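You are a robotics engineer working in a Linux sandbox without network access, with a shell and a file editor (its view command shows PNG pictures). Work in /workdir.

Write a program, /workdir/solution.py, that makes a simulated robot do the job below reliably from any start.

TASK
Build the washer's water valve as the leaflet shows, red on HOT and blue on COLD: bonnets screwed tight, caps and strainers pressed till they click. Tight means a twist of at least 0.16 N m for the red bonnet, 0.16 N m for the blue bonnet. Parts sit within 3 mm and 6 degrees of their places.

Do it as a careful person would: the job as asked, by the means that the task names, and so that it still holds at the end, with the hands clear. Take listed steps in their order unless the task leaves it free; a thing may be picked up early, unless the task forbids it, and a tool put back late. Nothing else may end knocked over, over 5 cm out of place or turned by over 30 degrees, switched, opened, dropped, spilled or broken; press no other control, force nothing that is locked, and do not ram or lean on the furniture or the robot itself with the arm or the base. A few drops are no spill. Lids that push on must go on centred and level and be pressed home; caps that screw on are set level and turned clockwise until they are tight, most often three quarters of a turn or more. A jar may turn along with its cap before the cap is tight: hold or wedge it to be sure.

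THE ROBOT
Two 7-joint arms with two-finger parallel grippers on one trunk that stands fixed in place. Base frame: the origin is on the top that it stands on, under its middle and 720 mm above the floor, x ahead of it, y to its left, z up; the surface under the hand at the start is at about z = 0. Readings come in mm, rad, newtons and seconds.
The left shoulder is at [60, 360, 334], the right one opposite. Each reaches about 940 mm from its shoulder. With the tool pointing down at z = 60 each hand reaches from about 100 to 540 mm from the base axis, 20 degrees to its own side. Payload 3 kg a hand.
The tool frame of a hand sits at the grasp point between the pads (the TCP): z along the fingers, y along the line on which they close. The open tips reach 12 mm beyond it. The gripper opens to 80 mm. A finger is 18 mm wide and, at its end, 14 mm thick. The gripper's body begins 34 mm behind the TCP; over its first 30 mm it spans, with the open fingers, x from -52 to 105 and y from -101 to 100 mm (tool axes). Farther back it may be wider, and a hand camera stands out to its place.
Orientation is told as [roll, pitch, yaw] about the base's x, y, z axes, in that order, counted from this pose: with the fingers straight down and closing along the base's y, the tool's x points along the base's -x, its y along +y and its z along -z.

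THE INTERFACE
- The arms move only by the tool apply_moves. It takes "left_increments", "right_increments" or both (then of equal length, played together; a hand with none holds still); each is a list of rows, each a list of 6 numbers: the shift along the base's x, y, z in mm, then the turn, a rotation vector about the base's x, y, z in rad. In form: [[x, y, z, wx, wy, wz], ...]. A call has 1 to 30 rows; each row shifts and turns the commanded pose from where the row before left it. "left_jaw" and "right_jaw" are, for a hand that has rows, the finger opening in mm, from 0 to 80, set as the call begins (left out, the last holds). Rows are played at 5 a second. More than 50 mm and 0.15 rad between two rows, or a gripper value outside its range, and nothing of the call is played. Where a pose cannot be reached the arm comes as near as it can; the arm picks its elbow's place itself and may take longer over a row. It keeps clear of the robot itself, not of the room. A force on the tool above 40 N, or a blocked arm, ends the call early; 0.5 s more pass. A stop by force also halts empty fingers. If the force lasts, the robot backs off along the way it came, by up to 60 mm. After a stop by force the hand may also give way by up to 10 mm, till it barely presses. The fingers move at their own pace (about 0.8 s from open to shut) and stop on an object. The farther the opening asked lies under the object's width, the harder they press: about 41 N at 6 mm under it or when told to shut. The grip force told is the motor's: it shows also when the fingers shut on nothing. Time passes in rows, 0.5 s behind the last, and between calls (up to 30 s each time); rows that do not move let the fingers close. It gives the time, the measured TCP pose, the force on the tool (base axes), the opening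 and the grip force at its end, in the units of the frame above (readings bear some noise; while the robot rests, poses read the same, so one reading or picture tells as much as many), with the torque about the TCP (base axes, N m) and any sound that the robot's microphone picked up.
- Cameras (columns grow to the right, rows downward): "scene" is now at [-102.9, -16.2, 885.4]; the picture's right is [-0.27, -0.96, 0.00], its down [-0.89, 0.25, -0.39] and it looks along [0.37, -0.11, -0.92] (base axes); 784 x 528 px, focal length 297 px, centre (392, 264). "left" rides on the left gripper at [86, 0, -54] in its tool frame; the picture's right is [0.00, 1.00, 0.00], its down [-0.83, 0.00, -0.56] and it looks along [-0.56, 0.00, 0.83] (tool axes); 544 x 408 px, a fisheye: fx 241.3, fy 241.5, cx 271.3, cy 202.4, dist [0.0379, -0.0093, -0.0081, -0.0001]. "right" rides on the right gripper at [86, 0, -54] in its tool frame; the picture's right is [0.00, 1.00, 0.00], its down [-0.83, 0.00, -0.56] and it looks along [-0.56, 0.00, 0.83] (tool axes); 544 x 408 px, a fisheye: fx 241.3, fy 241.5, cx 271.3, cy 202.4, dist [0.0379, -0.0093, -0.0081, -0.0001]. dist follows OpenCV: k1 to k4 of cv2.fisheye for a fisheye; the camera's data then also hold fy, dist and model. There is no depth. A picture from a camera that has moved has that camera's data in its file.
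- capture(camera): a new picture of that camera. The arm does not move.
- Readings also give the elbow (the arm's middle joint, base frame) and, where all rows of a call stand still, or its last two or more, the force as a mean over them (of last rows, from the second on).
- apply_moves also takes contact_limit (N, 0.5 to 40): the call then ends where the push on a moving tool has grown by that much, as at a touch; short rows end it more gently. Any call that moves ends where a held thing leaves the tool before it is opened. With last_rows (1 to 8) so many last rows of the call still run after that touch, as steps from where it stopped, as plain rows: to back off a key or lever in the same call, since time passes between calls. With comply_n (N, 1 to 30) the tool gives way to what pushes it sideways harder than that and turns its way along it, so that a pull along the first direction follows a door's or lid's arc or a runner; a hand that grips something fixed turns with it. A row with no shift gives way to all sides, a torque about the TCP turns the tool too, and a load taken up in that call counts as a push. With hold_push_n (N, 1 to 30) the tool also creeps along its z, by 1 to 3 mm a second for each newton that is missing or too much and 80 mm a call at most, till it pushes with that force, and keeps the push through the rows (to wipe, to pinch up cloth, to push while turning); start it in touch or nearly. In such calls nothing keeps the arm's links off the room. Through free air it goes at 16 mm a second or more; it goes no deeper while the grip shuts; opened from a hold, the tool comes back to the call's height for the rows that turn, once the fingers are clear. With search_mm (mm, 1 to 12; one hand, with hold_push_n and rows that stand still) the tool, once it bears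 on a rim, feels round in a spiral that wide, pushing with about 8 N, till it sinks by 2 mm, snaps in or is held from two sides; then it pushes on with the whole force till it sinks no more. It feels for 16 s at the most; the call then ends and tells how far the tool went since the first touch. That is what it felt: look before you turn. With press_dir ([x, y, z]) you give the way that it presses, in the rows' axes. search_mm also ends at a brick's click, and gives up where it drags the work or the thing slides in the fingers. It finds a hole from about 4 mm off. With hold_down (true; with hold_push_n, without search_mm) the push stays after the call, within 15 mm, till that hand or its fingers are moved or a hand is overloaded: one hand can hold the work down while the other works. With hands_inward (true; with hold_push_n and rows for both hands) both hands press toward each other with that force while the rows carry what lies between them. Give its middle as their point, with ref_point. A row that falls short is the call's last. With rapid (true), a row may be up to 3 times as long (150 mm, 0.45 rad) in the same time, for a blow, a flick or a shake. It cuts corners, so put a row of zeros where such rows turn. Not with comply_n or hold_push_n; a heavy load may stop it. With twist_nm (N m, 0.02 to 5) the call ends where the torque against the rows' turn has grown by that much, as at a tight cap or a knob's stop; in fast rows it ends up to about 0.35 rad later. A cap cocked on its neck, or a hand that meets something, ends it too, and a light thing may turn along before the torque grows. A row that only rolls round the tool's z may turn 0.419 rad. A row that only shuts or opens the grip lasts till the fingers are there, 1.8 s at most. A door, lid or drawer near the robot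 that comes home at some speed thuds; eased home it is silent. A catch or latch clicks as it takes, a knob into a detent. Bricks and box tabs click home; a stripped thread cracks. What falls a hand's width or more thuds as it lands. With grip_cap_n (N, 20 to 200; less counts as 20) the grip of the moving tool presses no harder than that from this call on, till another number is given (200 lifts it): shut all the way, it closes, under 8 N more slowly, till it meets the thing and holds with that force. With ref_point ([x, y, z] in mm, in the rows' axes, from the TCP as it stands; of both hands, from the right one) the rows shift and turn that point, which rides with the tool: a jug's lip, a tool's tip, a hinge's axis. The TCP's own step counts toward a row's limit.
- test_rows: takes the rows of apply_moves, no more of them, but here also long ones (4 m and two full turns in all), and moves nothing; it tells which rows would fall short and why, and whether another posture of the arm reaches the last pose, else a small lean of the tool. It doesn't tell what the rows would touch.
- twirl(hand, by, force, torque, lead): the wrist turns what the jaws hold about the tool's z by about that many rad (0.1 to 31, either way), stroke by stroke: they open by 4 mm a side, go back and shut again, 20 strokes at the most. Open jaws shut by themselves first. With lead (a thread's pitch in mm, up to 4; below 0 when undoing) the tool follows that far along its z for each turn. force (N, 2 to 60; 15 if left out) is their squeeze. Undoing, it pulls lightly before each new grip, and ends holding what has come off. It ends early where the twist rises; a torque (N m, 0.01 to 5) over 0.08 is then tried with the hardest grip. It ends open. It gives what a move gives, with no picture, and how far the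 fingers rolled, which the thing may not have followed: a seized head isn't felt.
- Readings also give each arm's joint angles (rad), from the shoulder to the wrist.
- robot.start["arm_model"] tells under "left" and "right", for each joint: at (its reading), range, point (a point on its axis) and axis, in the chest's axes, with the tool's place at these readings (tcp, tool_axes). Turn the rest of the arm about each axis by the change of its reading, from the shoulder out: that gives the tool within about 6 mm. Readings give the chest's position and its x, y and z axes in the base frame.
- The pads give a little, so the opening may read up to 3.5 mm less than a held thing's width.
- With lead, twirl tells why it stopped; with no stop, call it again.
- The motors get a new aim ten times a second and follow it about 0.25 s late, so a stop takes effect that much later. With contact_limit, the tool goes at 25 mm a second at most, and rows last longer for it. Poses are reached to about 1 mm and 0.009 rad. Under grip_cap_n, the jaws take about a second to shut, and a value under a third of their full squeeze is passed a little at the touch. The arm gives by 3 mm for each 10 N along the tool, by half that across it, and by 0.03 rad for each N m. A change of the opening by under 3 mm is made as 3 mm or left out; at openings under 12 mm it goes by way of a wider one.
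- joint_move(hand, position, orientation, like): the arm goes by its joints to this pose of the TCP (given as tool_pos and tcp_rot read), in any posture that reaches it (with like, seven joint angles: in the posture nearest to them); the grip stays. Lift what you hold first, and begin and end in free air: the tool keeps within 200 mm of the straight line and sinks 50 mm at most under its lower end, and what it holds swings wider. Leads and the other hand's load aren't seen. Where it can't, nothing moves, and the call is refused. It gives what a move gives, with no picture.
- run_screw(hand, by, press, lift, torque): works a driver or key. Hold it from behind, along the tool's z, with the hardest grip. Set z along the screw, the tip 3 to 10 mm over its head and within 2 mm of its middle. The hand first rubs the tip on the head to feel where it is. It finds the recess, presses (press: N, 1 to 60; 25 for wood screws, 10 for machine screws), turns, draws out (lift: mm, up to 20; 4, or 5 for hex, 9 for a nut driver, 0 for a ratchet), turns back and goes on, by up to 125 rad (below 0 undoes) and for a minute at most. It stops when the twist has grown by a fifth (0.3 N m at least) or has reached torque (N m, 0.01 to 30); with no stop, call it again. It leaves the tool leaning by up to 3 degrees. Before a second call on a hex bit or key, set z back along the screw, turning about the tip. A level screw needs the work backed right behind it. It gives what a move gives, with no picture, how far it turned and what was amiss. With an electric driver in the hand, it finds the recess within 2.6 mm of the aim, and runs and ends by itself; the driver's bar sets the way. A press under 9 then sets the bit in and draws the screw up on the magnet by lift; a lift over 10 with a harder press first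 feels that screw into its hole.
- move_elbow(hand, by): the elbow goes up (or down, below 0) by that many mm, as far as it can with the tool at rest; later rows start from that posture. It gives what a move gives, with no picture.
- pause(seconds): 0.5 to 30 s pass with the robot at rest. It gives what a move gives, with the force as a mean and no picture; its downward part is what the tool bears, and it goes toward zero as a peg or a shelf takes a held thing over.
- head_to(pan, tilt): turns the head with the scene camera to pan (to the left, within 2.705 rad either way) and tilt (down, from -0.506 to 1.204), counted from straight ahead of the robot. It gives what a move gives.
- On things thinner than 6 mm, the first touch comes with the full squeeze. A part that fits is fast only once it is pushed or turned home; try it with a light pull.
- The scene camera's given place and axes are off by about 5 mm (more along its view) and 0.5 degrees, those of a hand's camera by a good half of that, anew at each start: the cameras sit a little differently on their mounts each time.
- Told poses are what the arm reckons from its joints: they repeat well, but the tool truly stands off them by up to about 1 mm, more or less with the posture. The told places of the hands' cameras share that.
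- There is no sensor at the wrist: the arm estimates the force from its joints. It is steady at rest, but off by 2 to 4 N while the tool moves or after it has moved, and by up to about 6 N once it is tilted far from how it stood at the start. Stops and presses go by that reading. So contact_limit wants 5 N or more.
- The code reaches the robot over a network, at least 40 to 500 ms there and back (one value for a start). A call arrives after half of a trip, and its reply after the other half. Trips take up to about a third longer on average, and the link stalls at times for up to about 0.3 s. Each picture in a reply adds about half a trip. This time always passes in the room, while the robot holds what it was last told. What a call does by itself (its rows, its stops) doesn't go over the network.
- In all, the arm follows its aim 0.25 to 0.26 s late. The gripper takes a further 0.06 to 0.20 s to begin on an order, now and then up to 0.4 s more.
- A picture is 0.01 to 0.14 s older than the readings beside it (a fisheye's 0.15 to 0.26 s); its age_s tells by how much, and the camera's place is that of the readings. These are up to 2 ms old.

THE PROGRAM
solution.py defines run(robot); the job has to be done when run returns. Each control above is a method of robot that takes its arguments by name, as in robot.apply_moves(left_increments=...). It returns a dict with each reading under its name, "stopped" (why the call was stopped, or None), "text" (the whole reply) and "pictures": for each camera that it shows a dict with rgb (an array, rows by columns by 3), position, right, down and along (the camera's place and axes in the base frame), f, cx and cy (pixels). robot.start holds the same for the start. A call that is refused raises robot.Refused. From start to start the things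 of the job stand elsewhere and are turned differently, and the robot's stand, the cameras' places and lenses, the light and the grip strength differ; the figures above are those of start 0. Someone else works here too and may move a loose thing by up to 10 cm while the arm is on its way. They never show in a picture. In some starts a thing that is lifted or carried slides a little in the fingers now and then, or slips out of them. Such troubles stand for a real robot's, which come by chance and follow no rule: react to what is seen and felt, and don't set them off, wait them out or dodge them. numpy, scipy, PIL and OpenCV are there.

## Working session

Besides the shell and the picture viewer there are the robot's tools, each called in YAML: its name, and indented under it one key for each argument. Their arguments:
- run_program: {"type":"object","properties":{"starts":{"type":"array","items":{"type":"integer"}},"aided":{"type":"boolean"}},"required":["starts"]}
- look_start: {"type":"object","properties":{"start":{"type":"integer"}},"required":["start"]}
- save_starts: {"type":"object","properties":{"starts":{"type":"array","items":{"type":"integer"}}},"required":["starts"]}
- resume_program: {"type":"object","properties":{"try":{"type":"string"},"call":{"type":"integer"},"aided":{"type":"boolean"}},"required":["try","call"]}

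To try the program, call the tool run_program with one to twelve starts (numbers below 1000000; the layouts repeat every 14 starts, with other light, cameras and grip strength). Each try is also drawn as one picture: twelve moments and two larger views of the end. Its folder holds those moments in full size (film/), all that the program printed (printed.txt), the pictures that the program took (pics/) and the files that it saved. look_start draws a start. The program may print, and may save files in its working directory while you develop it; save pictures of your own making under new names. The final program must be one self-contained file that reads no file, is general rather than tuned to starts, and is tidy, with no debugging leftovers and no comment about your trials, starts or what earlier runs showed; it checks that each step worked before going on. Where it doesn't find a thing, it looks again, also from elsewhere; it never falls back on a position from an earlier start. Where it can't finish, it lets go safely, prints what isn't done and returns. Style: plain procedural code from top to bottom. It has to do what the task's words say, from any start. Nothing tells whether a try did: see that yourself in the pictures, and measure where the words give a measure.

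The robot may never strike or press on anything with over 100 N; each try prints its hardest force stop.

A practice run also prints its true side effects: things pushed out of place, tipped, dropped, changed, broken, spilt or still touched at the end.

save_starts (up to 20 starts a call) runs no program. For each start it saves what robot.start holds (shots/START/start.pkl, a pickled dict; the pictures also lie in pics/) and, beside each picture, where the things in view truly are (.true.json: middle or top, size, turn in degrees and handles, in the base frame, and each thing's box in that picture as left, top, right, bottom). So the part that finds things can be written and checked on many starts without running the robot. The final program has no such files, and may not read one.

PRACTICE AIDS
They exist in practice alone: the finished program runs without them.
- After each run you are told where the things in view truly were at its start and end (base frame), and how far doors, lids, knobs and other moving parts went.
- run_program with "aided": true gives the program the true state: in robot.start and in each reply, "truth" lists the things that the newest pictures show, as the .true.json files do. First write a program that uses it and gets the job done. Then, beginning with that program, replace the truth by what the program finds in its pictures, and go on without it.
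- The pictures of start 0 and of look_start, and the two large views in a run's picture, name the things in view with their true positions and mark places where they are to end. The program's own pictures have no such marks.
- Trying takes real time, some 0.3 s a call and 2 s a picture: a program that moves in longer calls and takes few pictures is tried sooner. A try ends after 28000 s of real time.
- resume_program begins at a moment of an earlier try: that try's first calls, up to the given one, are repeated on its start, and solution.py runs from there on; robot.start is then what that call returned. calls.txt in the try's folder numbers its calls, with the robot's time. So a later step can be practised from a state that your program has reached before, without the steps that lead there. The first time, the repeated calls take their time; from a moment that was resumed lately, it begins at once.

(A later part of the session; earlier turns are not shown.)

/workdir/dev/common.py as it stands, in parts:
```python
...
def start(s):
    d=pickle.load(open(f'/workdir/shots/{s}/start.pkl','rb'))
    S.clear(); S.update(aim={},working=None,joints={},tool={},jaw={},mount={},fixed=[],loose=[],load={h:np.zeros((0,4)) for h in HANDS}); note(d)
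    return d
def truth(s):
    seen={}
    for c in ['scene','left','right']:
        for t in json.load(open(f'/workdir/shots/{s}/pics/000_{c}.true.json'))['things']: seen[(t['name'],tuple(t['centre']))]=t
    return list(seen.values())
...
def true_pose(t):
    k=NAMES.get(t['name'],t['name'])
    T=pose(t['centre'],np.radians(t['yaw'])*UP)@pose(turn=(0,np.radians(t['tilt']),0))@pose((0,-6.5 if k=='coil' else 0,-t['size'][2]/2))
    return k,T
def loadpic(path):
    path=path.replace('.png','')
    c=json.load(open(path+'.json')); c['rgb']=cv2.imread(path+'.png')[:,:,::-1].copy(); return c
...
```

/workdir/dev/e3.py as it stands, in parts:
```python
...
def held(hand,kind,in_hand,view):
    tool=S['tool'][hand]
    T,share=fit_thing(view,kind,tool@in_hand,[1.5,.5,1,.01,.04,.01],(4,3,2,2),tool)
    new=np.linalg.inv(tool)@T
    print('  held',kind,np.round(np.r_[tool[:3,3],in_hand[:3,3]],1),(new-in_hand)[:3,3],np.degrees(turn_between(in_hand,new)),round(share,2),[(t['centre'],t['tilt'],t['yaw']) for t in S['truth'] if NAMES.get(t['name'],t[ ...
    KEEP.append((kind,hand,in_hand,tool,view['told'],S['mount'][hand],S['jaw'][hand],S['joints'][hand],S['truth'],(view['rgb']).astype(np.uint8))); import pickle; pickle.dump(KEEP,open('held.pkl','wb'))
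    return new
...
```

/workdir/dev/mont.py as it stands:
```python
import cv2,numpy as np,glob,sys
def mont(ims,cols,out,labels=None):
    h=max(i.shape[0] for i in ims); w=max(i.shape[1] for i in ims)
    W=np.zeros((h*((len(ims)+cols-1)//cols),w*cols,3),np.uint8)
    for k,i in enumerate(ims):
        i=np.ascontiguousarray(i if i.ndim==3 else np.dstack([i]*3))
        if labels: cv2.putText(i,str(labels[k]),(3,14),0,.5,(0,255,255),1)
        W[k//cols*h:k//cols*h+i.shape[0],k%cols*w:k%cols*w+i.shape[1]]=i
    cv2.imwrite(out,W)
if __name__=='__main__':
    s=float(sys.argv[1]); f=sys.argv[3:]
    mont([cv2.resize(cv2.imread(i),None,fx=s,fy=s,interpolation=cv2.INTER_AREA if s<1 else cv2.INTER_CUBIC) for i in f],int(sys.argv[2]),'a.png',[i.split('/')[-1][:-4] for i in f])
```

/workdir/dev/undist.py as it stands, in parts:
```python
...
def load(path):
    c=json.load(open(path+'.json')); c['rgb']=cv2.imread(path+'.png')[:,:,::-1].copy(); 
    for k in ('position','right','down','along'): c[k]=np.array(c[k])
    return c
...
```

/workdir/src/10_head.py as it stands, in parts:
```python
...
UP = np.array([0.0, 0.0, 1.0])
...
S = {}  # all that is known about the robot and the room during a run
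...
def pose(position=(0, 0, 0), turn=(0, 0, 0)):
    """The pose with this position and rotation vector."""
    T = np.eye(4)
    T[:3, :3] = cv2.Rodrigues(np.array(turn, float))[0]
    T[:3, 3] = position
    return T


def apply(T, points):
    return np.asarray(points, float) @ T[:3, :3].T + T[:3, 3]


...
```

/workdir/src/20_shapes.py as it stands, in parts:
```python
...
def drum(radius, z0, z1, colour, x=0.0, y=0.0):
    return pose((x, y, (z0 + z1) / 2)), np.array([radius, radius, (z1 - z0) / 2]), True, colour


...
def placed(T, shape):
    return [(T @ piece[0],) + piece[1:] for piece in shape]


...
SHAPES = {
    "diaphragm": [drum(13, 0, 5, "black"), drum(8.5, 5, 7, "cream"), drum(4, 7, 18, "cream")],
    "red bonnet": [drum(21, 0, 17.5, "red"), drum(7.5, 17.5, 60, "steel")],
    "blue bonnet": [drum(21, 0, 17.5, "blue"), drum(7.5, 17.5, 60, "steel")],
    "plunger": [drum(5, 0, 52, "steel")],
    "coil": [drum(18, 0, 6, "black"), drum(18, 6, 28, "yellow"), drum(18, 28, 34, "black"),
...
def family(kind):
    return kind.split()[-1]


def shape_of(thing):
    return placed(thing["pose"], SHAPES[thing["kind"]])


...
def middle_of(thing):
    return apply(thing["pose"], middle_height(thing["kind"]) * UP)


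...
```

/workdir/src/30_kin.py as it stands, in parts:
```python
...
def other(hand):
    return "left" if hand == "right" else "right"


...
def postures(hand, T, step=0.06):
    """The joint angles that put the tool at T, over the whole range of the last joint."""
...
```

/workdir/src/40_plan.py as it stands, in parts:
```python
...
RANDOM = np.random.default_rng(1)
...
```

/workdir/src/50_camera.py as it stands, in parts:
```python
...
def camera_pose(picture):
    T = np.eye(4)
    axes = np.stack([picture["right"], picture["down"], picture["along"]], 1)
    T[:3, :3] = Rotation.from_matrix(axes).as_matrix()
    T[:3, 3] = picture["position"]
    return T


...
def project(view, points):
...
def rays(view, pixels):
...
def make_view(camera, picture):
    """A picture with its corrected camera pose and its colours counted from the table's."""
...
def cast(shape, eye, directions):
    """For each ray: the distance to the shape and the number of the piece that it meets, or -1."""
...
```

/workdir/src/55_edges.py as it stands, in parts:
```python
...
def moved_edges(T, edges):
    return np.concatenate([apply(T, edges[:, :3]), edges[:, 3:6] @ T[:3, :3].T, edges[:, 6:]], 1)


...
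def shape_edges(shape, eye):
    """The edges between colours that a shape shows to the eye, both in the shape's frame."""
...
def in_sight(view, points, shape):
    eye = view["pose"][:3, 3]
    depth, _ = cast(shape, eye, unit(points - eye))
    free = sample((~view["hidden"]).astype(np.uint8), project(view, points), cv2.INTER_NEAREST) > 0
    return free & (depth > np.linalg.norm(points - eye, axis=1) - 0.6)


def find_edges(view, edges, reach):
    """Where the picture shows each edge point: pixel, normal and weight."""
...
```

View /workdir/a.png

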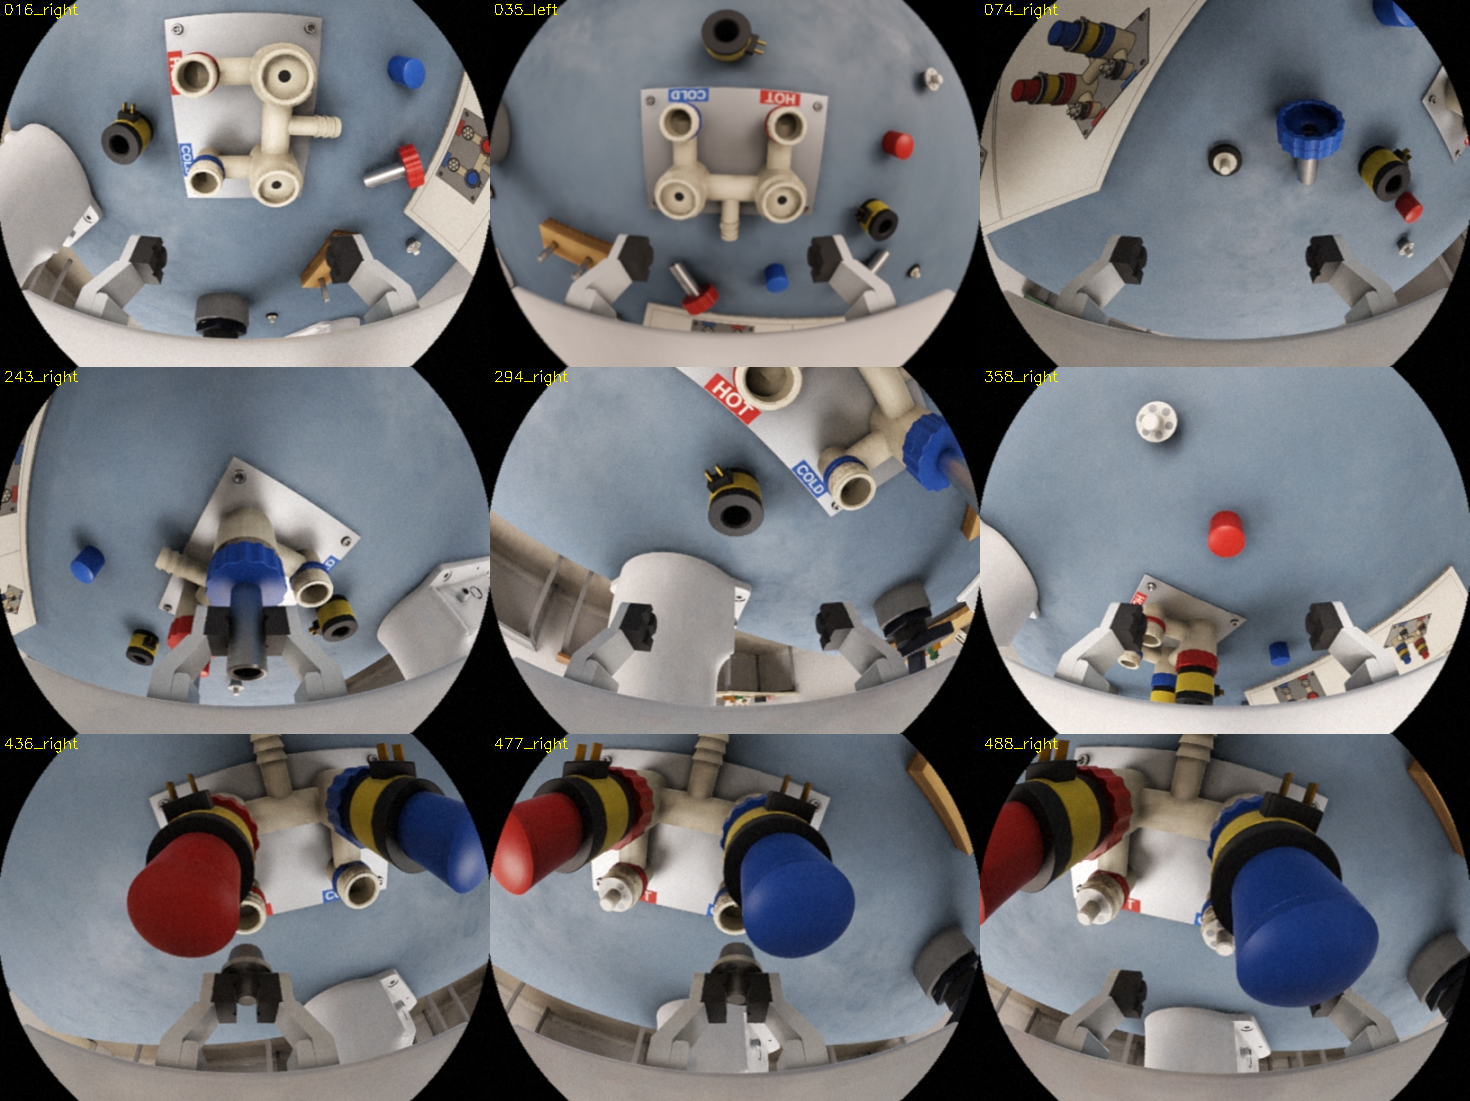

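```bash
cd /workdir && cat > dev/data.py <<'E'
exec(open('dev/common.py').read())
def things_of(s):
    out=[]
    for t in truth(s):
        k,T=true_pose(t)
        if k!='leaflet': out.append(dict(kind=k,pose=T))
    return out
def leaflet_of(s):
    return [true_pose(t)[1] for t in truth(s) if t['name']=='leaflet'][0]
def valve_of(s):
    L=s%14
    yaw={12:-90,2:-135,6:-135,9:-135}.get(L,-45); c={12:(250,-150),2:(283,212),6:(283,212),9:(283,212)}.get(L,(283,-212))
    return pose((*c,0),np.radians(yaw)*UP)@pose((0,19.5,0))
def run_view(path,jaw=80):
    """a wrist picture of an old run; the joints are made up"""
    pic=loadpic(path); hand=path.split('_')[-1][:-4]
    C=camera_pose(pic); R=np.array([[0,1,0],[-0.83,0,-0.56],[-0.56,0,0.83]]).T
    M=np.eye(4); M[:3,:3]=Rotation.from_matrix(R).as_matrix(); M[:3,3]=(86,0,-54)
    T=C@np.linalg.inv(M); q=postures(hand,T)
    S['tool'][hand]=T; S['joints'][hand]=q[np.argmin(np.abs(q[:,2]))]; S['jaw'][hand]=jaw
    o=other(hand); S['joints'][o]=np.array([-1.5,-1.2,0,2.8,0,1.5,0.]); 
    return make_view(hand,pic)
E
cat > dev/t6.py <<'E'
exec(open('dev/data.py').read())
from collections import defaultdict
D=defaultdict(list)
def gather(v,things,tag):
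    eye=v['pose'][:3,3]
    for t in things:
        c=project(v,middle_of(t)); d=np.linalg.norm(middle_of(t)-eye)
        if not(10<c[0]<v['rgb'].shape[1]-10 and 10<c[1]<v['rgb'].shape[0]-10) or v['hidden'][int(c[1]),int(c[0])] or eye[2]/d<.55: continue
        r=int((110 if t['kind']=='valve' else 70)*v['focal'][0]/d)+3
        sl=np.s_[max(int(c[1])-r,0):int(c[1])+r,max(int(c[0])-r,0):int(c[0])+r]
        sh=shape_of(t); _,p=cast(sh,eye,rays(v,v['pixels'][sl]))
        names=np.array([x[3] for x in sh]+['none'])[p]
        for n in set(names.ravel())-{'none'}:
            m=cv2.erode((names==n).astype(np.uint8),np.ones((3,3)),iterations=1 if tag=='scene' else 2)>0
            m&=~v['hidden'][sl]
            x=v['colour'][sl][m]
            if len(x): D[tag,n].append(x[RANDOM.integers(len(x),size=min(len(x),40))])
    t=v['table']; x=v['colour'][t]; D[tag,'table'].append(x[RANDOM.integers(len(x),size=200)])
for s in range(34):
    d=start(s); v=make_view('scene',d['pictures']['scene'])
    gather(v,things_of(s)+[dict(kind='valve',pose=valve_of(s))],'scene')
for run in glob.glob('runs/0[01][09]_start*')+glob.glob('runs/008*'):
    s=int(run.split('start')[1]); start(s)
    for p in [p for p in sorted(glob.glob(run+'/pics/*t.png')) if '000_' not in p][:5]:
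        gather(run_view(p),things_of(s)+[dict(kind='valve',pose=valve_of(s))],'wrist')
for k in sorted(D,key=lambda k:k[::-1]):
    x=np.concatenate(D[k]); print(k,len(x),*[np.percentile(x[:,i],[5,25,50,75,95]) for i in range(3)])
pickle.dump(dict(D),open('dev/colours.pkl','wb'))
import matplotlib
E
python3 dev/t6.py
```

```text
('scene', np.str_('black')) 2492 [-2.15 -1.29 -0.96 -0.64 -0.1 ] [0.06 0.23 0.29 0.42 0.98] [-0.04 -0.02 -0.01  0.03  0.22]
('wrist', np.str_('black')) 3561 [-1.93 -1.07 -0.71  0.24  0.49] [0.12 0.27 0.32 0.39 0.46] [-0.04 -0.02  0.    0.02  0.04]
('scene', np.str_('blue')) 2894 [-0.99 -0.47 -0.22 -0.03  0.21] [-1.22 -0.93 -0.61 -0.14  0.06] [-0.11 -0.08 -0.06 -0.04 -0.01]
('wrist', np.str_('blue')) 3559 [-1.04 -0.33 -0.07  0.21  0.47] [-1.12 -0.87 -0.36 -0.03  0.31] [-0.12 -0.08 -0.06 -0.04  0.01]
('scene', np.str_('body')) 1360 [-0.3   0.12  0.32  0.45  0.6 ] [0.32 0.41 0.44 0.47 0.51] [-0.    0.01  0.02  0.03  0.04]
('wrist', np.str_('body')) 1840 [-0.48  0.07  0.33  0.47  0.76] [0.24 0.38 0.43 0.47 0.53] [-0.01  0.01  0.02  0.03  0.04]
('scene', np.str_('bore')) 1029 [-0.83 -0.56 -0.17  0.27  0.42] [0.35 0.43 0.49 0.55 0.61] [-0.01  0.01  0.03  0.04  0.06]
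('wrist', np.str_('bore')) 1840 [-1.34 -0.95 -0.49 -0.1   0.52] [0.35 0.5  0.54 0.59 0.64] [0.01 0.03 0.04 0.05 0.07]
('wrist', np.str_('brass')) 22 [-0.99 -0.77 -0.18  0.    0.01] [0.01 0.01 0.34 0.4  0.45] [-0.04 -0.    0.02  0.03  0.03]
('scene', np.str_('cream')) 583 [-0.78 -0.34  0.1   0.42  0.52] [0.03 0.16 0.36 0.4  0.46] [-0.01 -0.    0.01  0.02  0.03]
('wrist', np.str_('cream')) 738 [-0.17  0.09  0.31  0.48  0.6 ] [0.37 0.4  0.44 0.47 0.51] [0.01 0.01 0.02 0.04 0.05]
('wrist', np.str_('gauze')) 417 [-1.15 -1.02 -0.87 -0.7  -0.36] [-0.04 -0.01  0.01  0.05  0.18] [-0.03 -0.01 -0.    0.01  0.02]
('scene', np.str_('plate')) 1360 [-0.28 -0.09  0.02  0.15  0.31] [0.09 0.27 0.3  0.31 0.4 ] [-0.02 -0.01 -0.01 -0.    0.01]
('wrist', np.str_('plate')) 1840 [-0.26  0.09  0.29  0.45  0.62] [0.2  0.25 0.27 0.29 0.36] [-0.02 -0.02 -0.01 -0.01  0.01]
('scene', np.str_('red')) 2923 [-1.4  -0.56 -0.29 -0.08  0.17] [0.12 0.59 1.11 1.42 1.68] [-0.66 -0.52 -0.42 -0.18 -0.03]
('wrist', np.str_('red')) 3280 [-1.04 -0.35 -0.09  0.19  0.44] [0.32 0.58 0.95 1.39 1.6 ] [-0.61 -0.5  -0.31 -0.14 -0.  ]
('scene', np.str_('steel')) 2307 [-0.54 -0.28 -0.03  0.17  0.55] [-0.02  0.08  0.25  0.69  1.04] [-0.04 -0.02 -0.01  0.02  0.1 ]
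('wrist', np.str_('steel')) 2435 [-0.56 -0.17  0.05  0.34  0.95] [0.06 0.24 0.31 0.78 1.09] [-0.03 -0.01 -0.01  0.04  0.11]
('scene', 'table') 6800 [-0.13 -0.01  0.01  0.02  0.07] [-0.04 -0.01  0.01  0.03  0.08] [-0.02 -0.01 -0.    0.    0.01]
('wrist', 'table') 10000 [-0.12 -0.01  0.01  0.02  0.07] [-0.03 -0.01  0.01  0.04  0.08] [-0.01 -0.   -0.    0.    0.01]
('scene', np.str_('white')) 1850 [-0.38 -0.03  0.25  0.41  0.58] [0.01 0.18 0.29 0.33 0.37] [-0.02 -0.01 -0.01 -0.    0.01]
('wrist', np.str_('white')) 1600 [-0.08  0.18  0.39  0.55  0.73] [0.23 0.3  0.33 0.35 0.38] [-0.01 -0.01 -0.    0.    0.01]
('scene', np.str_('wood')) 1120 [-0.53 -0.15  0.06  0.2   0.3 ] [0.26 0.76 0.88 0.96 1.1 ] [-0.01  0.04  0.08  0.09  0.11]
('wrist', np.str_('wood')) 600 [-0.6  -0.29  0.05  0.28  0.48] [0.54 0.84 0.95 1.02 1.1 ] [0.   0.06 0.08 0.1  0.11]
('scene', np.str_('yellow')) 397 [-1.04 -0.71 -0.44 -0.2  -0.02] [0.06 0.38 0.79 1.06 1.23] [-0.    0.06  0.19  0.28  0.34]
('wrist', np.str_('yellow')) 1272 [-1.27 -0.51 -0.31 -0.23 -0.08] [0.32 1.02 1.27 1.42 1.53] [0.02 0.25 0.36 0.43 0.48]Traceback (most recent call last):
  File "/workdir/dev/t6.py", line 29, in <module>
    import matplotlib
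ModuleNotFoundError: No module named 'matplotlib'
```

```bash
cd /workdir && grep -h "held" runs/010_start*/printed.txt | grep -v Trouble | sed 's/\[(.*//' | cut -c1-170 | sort -k2,3 | head -60
```

```text
   search 136.2 z 63.5 [ 1.11  0.73 -0.89] F [0.3, -0.7, 0.9] T [-0.08, -0.13, -0.1] w 6.7 30.1 stopped in row 5 (right hand): it sank and bears again, or is held from tw
   search 63.8 z 63.6 [-1.72  1.21 -1.03] F [1.8, -1.2, 3.5] T [0.15, 0.11, -0.03] w 6.5 43.9 stopped in row 5 (left hand): it sank and bears again, or is held from two s
  held blue bonnet [ 269.  -190.2  125.5   -0.     0.    42. ] [ 0.92  1.08 -1.02] [-0.59  1.09  0.01] 0.59 
  held blue bonnet [267.  171.1 124.9  -0.    0.   42. ] [-0.95  0.66 -1.1 ] [-0.45 -1.18 -0.  ] 0.66 
  held blue bonnet [356.8 -86.1 124.9  36.2   0.   20.9] [0.01 0.47 0.47] [-0.04 -1.72 -0.05] 0.63 
  held blue bonnet [494.5 227.3 124.1 -40.9   0.    8.9] [-0.97  0.77 -1.62] [-0.08 -1.5  -0.15] 0.66 
  held blue cap [266.6 171.1 154.1   0.    0.   22.1] [-2.65 -0.04  1.83] [ 0.02 -0.03 -0.  ] 0.97 
  held coil [ 268.3 -109.9  162.3    0.     0.    32. ] [-1.38 -0.46 -0.25] [ 0.18 -2.95  0.18] 0.49 
  held coil [ 324.6 -309.7  110.1    8.4    0.    32.8] [-1.6   0.88  0.05] [-0.03 -3.63  0.17] 0.57 
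  held coil [154.9 113.8 109.7   8.4   0.   32.8] [-1.98  0.23  0.27] [-0.09 -3.8  -0.8 ] 0.41 
  held coil [267.1 171.3 161.9   0.   -0.   32. ] [-0.91 -0.37 -0.4 ] [-0.03 -2.56  0.11] 0.71 
  held coil [323.4 228.  161.9   0.    0.   32. ] [-0.27 -0.31 -0.02] [-0.15 -2.58 -0.  ] 0.74 
  held diaphragm [ 266.7 -170.9   96.9    0.     0.    20.5] [-1.56 -0.08  0.12] [ 0.03 -0.57  0.  ] 0.3 
  held diaphragm [ 266.9 -172.4   96.5    0.     0.    20.5] [-1.97  0.58 -0.22] [-0.19 -1.19 -0.  ] 0.76 
  held diaphragm [ 268.7 -109.5   96.8    0.     0.    20.5] [-1.58  0.2   0.22] [-0.08 -0.34 -0.  ] 0.43 
  held diaphragm [ 269.1 -190.3   96.4    0.     0.    20.5] [-2.43  0.1   0.2 ] [-0.01 -0.73  0.  ] 0.75 
  held diaphragm [ 323.1 -227.5   96.8   -0.    -0.    20.5] [-1.2  -0.08 -0.4 ] [ 0.01 -0.9  -0.  ] 0.4 
  held diaphragm [ 323.9 -228.4   96.7    0.     0.    20.5] [-1.62  0.52 -0.23] [-0.17 -0.74 -0.  ] 0.82 
  held diaphragm [ 538.7 -272.5   96.7    0.     0.    20.5] [-3.02 -0.05 -0.07] [ 0.03 -1.26  0.  ] 0.76 
  held diaphragm [176.8  91.5  98.2   5.5   0.   21.6] [0.01 0.46 0.59] [-0.22 -0.    0.05] 0.29 
  held diaphragm [266.8 171.2  96.8   0.    0.   20.5] [-1.34  0.74 -0.52] [-0.2  -0.85  0.  ] 0.74 
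  held diaphragm [323.2 227.7  96.1   0.    0.   20.5] [-2.03  0.57 -0.04] [-0.18 -1.4  -0.  ] 0.71 
  held diaphragm [357.2 -23.2  96.4   0.    0.   20.5] [-1.99  0.56 -0.62] [-0.15 -0.92 -0.  ] 0.76 
  held diaphragm [561.7 249.4  96.6   0.    0.   20.5] [-2.53  0.25 -0.32] [-0.05 -1.24 -0.  ] 0.79 
  held plunger [ 268.6 -110.2  171.6    0.    -0.    53. ] [-1.79  0.16  0.05] [ 0.03 -1.14  0.  ] 0.87 
  held plunger [ 269.4 -190.1  171.7    0.     0.    53. ] [-0.43  0.12  0.48] [ 0.1  -0.54  0.  ] 0.75 
  held plunger [ 324.5 -309.8  131.1   13.6    0.    53.2] [-2.69  0.85  0.95] [-0.19 -2.09  0.05] 0.97 
  held plunger [ 324.8 -309.8  131.3   13.6    0.    53.2] [-3.36  0.36  1.3 ] [-0.01 -2.87  0.  ] 0.74 
  held plunger [266.9 171.2 171.4   0.    0.   53. ] [ 0.37 -0.42 -0.12] [ 0.26  0.08 -0.  ] 0.54 
  held plunger [323.3 228.1 170.6   0.    0.   53. ] [ 0.4   0.02 -0.33] [ 0.08  0.95 -0.  ] 0.54 
  held red bonnet [ 268.7 -109.9  125.6    0.     0.    42. ] [ 0.81 -0.46 -0.81] [ 0.36 -0.19 -0.  ] 0.58 
  held red bonnet [ 335.6 -385.2  123.7  -40.9   -0.     8.9] [ 0.15 -0.38 -0.59] [ 0.04 -0.41  0.1 ] 0.74 
  held red bonnet [ 358.8 -363.2  124.   -40.9    0.     8.9] [-0.5  -0.71 -0.87] [ 0.07 -0.94  0.06] 0.62 
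  held red bonnet [154.6  69.4 124.3 -40.9   0.    8.9] [ 0.18  0.3  -1.1 ] [-0.03 -0.88 -0.14] 0.53 
  held red bonnet [323.2 227.6 125.4  -0.    0.   42.1] [-0.87  0.28 -1.03] [ 0.06 -1.86  0.  ] 0.69 
  held red bonnet [357.9 -21.3 122.9  34.    0.   24.3] [ 2.07  0.69 -0.16] [-0.09 -0.36  0.01] 0.91 
  held red cap [323.3 228.  154.3   0.    0.   22.1] [-1.87 -0.27  1.43] [ 0.   -0.48 -0.  ] 0.67 
  held strainer [177.1  91.3 106.1   7.5   0.   29.4] [-1.49  0.37 -0.04] [ 0.09  0.93 -0.02] 0.82 
  held strainer [227.3 210.5 103.2   0.    0.   28.5] [-1.6   0.51 -0.03] [-0.23 -1.66 -0.  ] 0.81 
  held strainer [283.6 267.6 103.7   0.    0.   28.5] [-2.78  0.69  0.97] [-0.3  -1.83 -0.  ] 0.84 
  held strainer [448.6 273.  104.2   0.   -0.   28.5] [-1.64  0.27  0.66] [-0.04 -1.8  -0.  ] 0.77 
```

```bash
cd /workdir && cat > dev/t7.py <<'E'
exec(open('dev/data.py').read())
def held_views(runs=('010_start9','010_start12')):
    for run in runs:
        s=int(run.split('start')[1]); d=start(s)
        for kind,hand,in_hand,tool,told,mount,jaw,joints,tr,rgb in pickle.load(open(f'runs/{run}/held.pkl','rb')):
            pic=dict(d['pictures'][hand]); pic.update(rgb=rgb,position=told[:3,3],right=told[:3,0],down=told[:3,1],along=told[:3,2])
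            S['tool'][hand]=tool; S['joints'][hand]=joints; S['jaw'][hand]=jaw; S['mount'][hand]=mount
            v=make_view(hand,pic); v['rgb']=rgb.astype(np.float32)
            yield kind,hand,in_hand,tool,v
def zoom(v,points,edges,size=330,k=None,gamma=.6):
    c=project(v,points); lo,hi=c.min(0),c.max(0); mid=(lo+hi)/2; k=k or size/((hi-lo).max()*1.35)
    A=np.array([[k,0,size/2-k*mid[0]],[0,k,size/2-k*mid[1]]])
    im=cv2.warpAffine((255*(bgr(v)/255.)**gamma).astype(np.uint8),A,(size,size),flags=cv2.INTER_CUBIC)
    for e,col in edges:
        for p in project(v,e[:,:3])@A[:,:2].T+A[:,2]: cv2.circle(im,(int(p[0]*8),int(p[1]*8)),6,col,-1,cv2.LINE_AA,3)
    return im
if __name__=='__main__':
    ims=[];lab=[]
    for kind,hand,in_hand,tool,v in held_views(('010_start9',)):
        T=tool@in_hand; e=moved_edges(T,shape_edges(SHAPES[kind],apply(np.linalg.inv(T),v['pose'][:3,3])))
        ims.append(zoom(v,e[:,:3],[(e,(0,255,0))],300)); lab.append(kind+' '+hand)
    mont(ims,5,'a.png',lab)
E
python3 dev/t7.py
```

```text
(no output)
```

View /workdir/a.png

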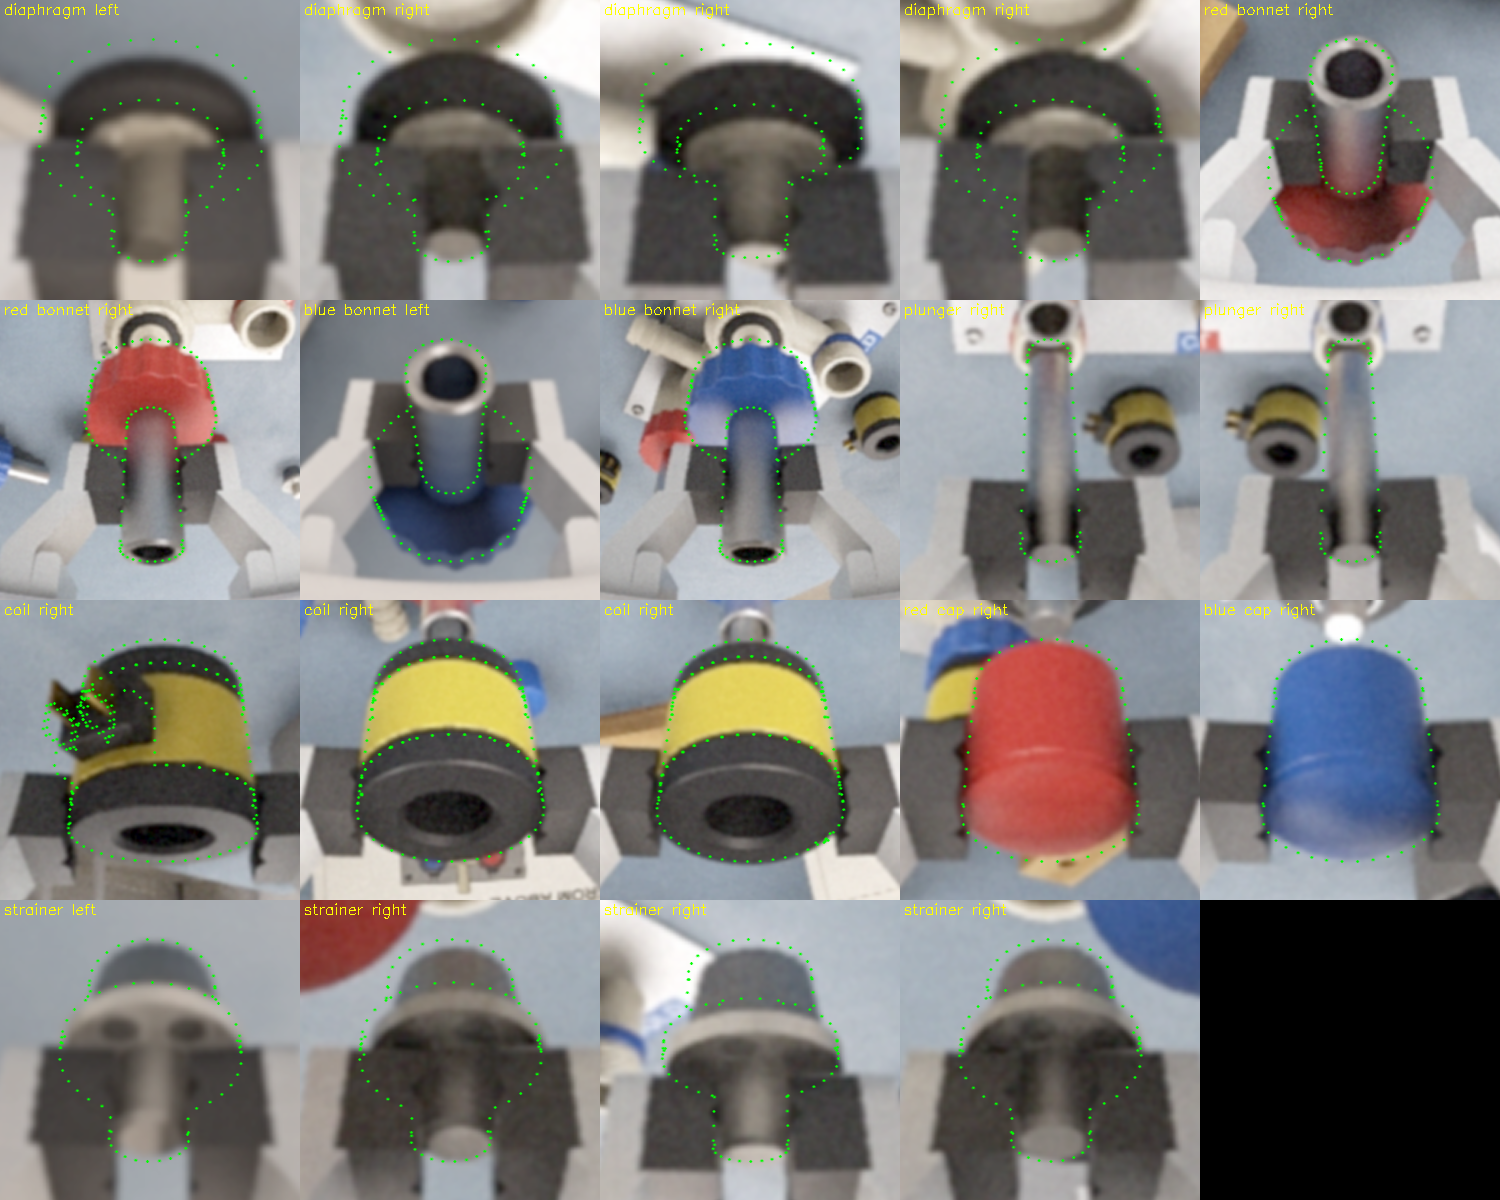

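```bash
cd /workdir && cat > dev/t8.py <<'E'
src=open('dev/t7.py').read().split("if __name__")[0]; exec(src)
HV=list(held_views(('010_start9','010_start12','010_start0','010_start3')))
def build(kind,P):
    base=SHAPES0[kind]; out=[]
    for k,(T,h,rd,c) in enumerate(base):
        if rd: r0,r1,z0,z1=P[k]; out.append(drum((r0+r1)/2,z0,z1,c))
        else: out.append((T,h,rd,c))
    return out
SHAPES0=dict(SHAPES)
for fam in ('diaphragm','bonnet','plunger','coil','cap','strainer'):
    data=[x for x in HV if family(x[0])==fam]; kind=data[0][0]
    drums=[k for k,p in enumerate(SHAPES0[kind]) if p[2]]
    P0=np.array([[p[1][0],p[1][0],p[0][2,3]-p[1][2],p[0][2,3]+p[1][2]] for p in SHAPES0[kind] if p[2]])
    n=P0.size; x=np.zeros(n+6*len(data))
    sig=np.r_[np.tile([1,1,.7,.7],len(P0)),np.tile([.4,.5,.5,.005,.01,.005],len(data))]
    def pts(E,P,T):
        k=E[:,0].astype(int); a,f=E[:,1],E[:,2]
        r=P[k,0]+f*(P[k,1]-P[k,0]); z=P[k,2]+f*(P[k,3]-P[k,2])
        return apply(T,np.c_[r*np.cos(a),r*np.sin(a),z])
    def Tof(x,i): 
        v=x[n+6*i:n+6*i+6]; return data[i][3]@pose(v[:3],v[3:])@data[i][2]
    sets=[]
    for i,(kd,hand,ih,tool,v) in enumerate(data):
        T=tool@ih; eye=apply(np.linalg.inv(T),v['pose'][:3,3]); e=shape_edges(SHAPES0[kd],eye)
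        e=e[in_sight(v,apply(T,e[:,:3]),placed(T,SHAPES0[kd]))]
        r=np.hypot(e[:,0],e[:,1]); E=[];keep=[]
        for j,p in enumerate(e):
            for k in range(len(P0)):
                if abs(r[j]-P0[k,0])<.01 and P0[k,2]-.01<p[2]<P0[k,3]+.01: E.append((k,np.arctan2(p[1],p[0]),(p[2]-P0[k,2])/(P0[k,3]-P0[k,2]))); keep.append(j); break
        sets.append((np.array(E),e[keep]))
    for reach in (6,5,4,3,3,2,2):
        M=[]
        for i,(E,e) in enumerate(sets):
            T=Tof(x,i); ee=moved_edges(T,e); ee[:,:3]=pts(E,P0+x[:n].reshape(-1,4),T); M.append(find_edges(data[i][4],ee,reach))
        def res(y):
            y=y*sig
            return np.concatenate([((project(data[i][4],pts(sets[i][0],P0+y[:n].reshape(-1,4),Tof(y,i)))-at)*nm).sum(1)*np.sqrt(w)/(.3*reach) for i,(at,nm,w) in enumerate(M)]+[y/sig*1.5])
        x=least_squares(res,x/sig,loss='soft_l1',max_nfev=6).x*sig
    print(fam,len(data)); print(np.c_[P0,P0+x[:n].reshape(-1,4)]); print(x[n:].reshape(-1,6)[:,:3].T)
E
python3 dev/t8.py; python3 - <<'E'
exec(open('/workdir/dev/common.py').read())
print({t['name']:t['size'] for t in truth(0)})
E
```

```text
diaphragm 12
[[13.   13.    0.    5.   12.3  12.64  1.42  4.5 ]
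 [ 8.5   8.5   5.    7.    8.06  8.5   6.54  7.  ]
 [ 4.    4.    7.   18.    4.    3.29  7.   18.83]]
[[-0.31  0.03  0.01  0.01  0.2  -0.06  0.05 -0.15 -0.12 -0.28  0.06  0.17]
 [ 0.16  0.55  0.95  0.88  0.71  0.77 -0.15 -0.64 -0.07 -0.88  0.59  0.61]
 [-0.13  0.22 -0.19  0.46  0.23 -0.17 -0.35 -0.16 -0.55 -0.54  0.1   0.18]]
bonnet 10
[[21.   21.    0.   17.5  21.21 21.38  1.05 15.69]
 [ 7.5   7.5  17.5  60.    8.08  4.95 16.8  61.45]]
[[-0.13 -0.95 -0.8  -1.13 -0.14  0.14  0.25  0.12 -0.29  0.05]
 [ 0.32  0.38  0.91  0.58  0.6  -0.56  0.98  0.98 -0.78 -0.15]
 [-0.72 -0.32 -1.63 -0.45 -0.14 -0.13 -0.04 -0.13 -0.93 -0.04]]
plunger 6
[[ 5.    5.    0.   52.    4.77  4.65  1.9  50.07]]
[[ 0.07  0.1  -0.29 -0.02 -0.03  0.03]
 [ 0.14  0.08  0.47  0.47  0.9   0.25]
 [ 0.64  0.1  -0.17  0.01  0.18 -1.67]]
coil 5
[[18.   18.    0.    6.   17.81 18.27  0.71  8.63]
 [18.   18.    6.   28.   18.28 18.12  6.   27.1 ]
 [18.   18.   28.   34.   18.   17.78 28.   34.77]]
[[-0.15  0.72  0.09 -0.24 -0.39]
 [ 0.05 -0.34 -0.36 -0.62  1.04]
 [-0.14  0.13 -0.26 -0.05 -0.04]]
cap 2
[[13.   13.    0.   26.   12.83 11.69  0.66 25.76]]
[[ 0.06 -0.19]
 [-0.35 -0.19]
 [ 0.11 -0.24]]
strainer 4
[[ 9.5   9.5   0.   12.    8.51 10.58  0.19 12.  ]
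 [12.5  12.5  12.   15.   12.6  12.5  13.08 15.  ]
 [ 5.    5.   15.   28.    5.    4.27 15.   28.18]]
[[ 0.16 -0.11 -0.23 -0.05]
 [ 0.31  0.87  0.6   0.56]
 [ 0.36 -0.27 -0.62 -0.08]]
{'black diaphragm': [26.0, 26.0, 18.0], 'steel plunger': [10.0, 10.0, 52.0], 'solenoid coil': [36.0, 49.0, 34.0], 'red bonnet': [43.0, 43.0, 60.0], 'red coil cap': [26.0, 26.0, 26.0], 'inlet strainer': [25.0, 25.0, 28.0], 'blue bonnet': [43.0, 43.0, 60.0], 'blue coil cap': [26.0, 26.0, 26.0], 'leaflet': [420.0, 193.0, 265.0], 'plunger holder': [110.0, 40.0, 22.0]}
```

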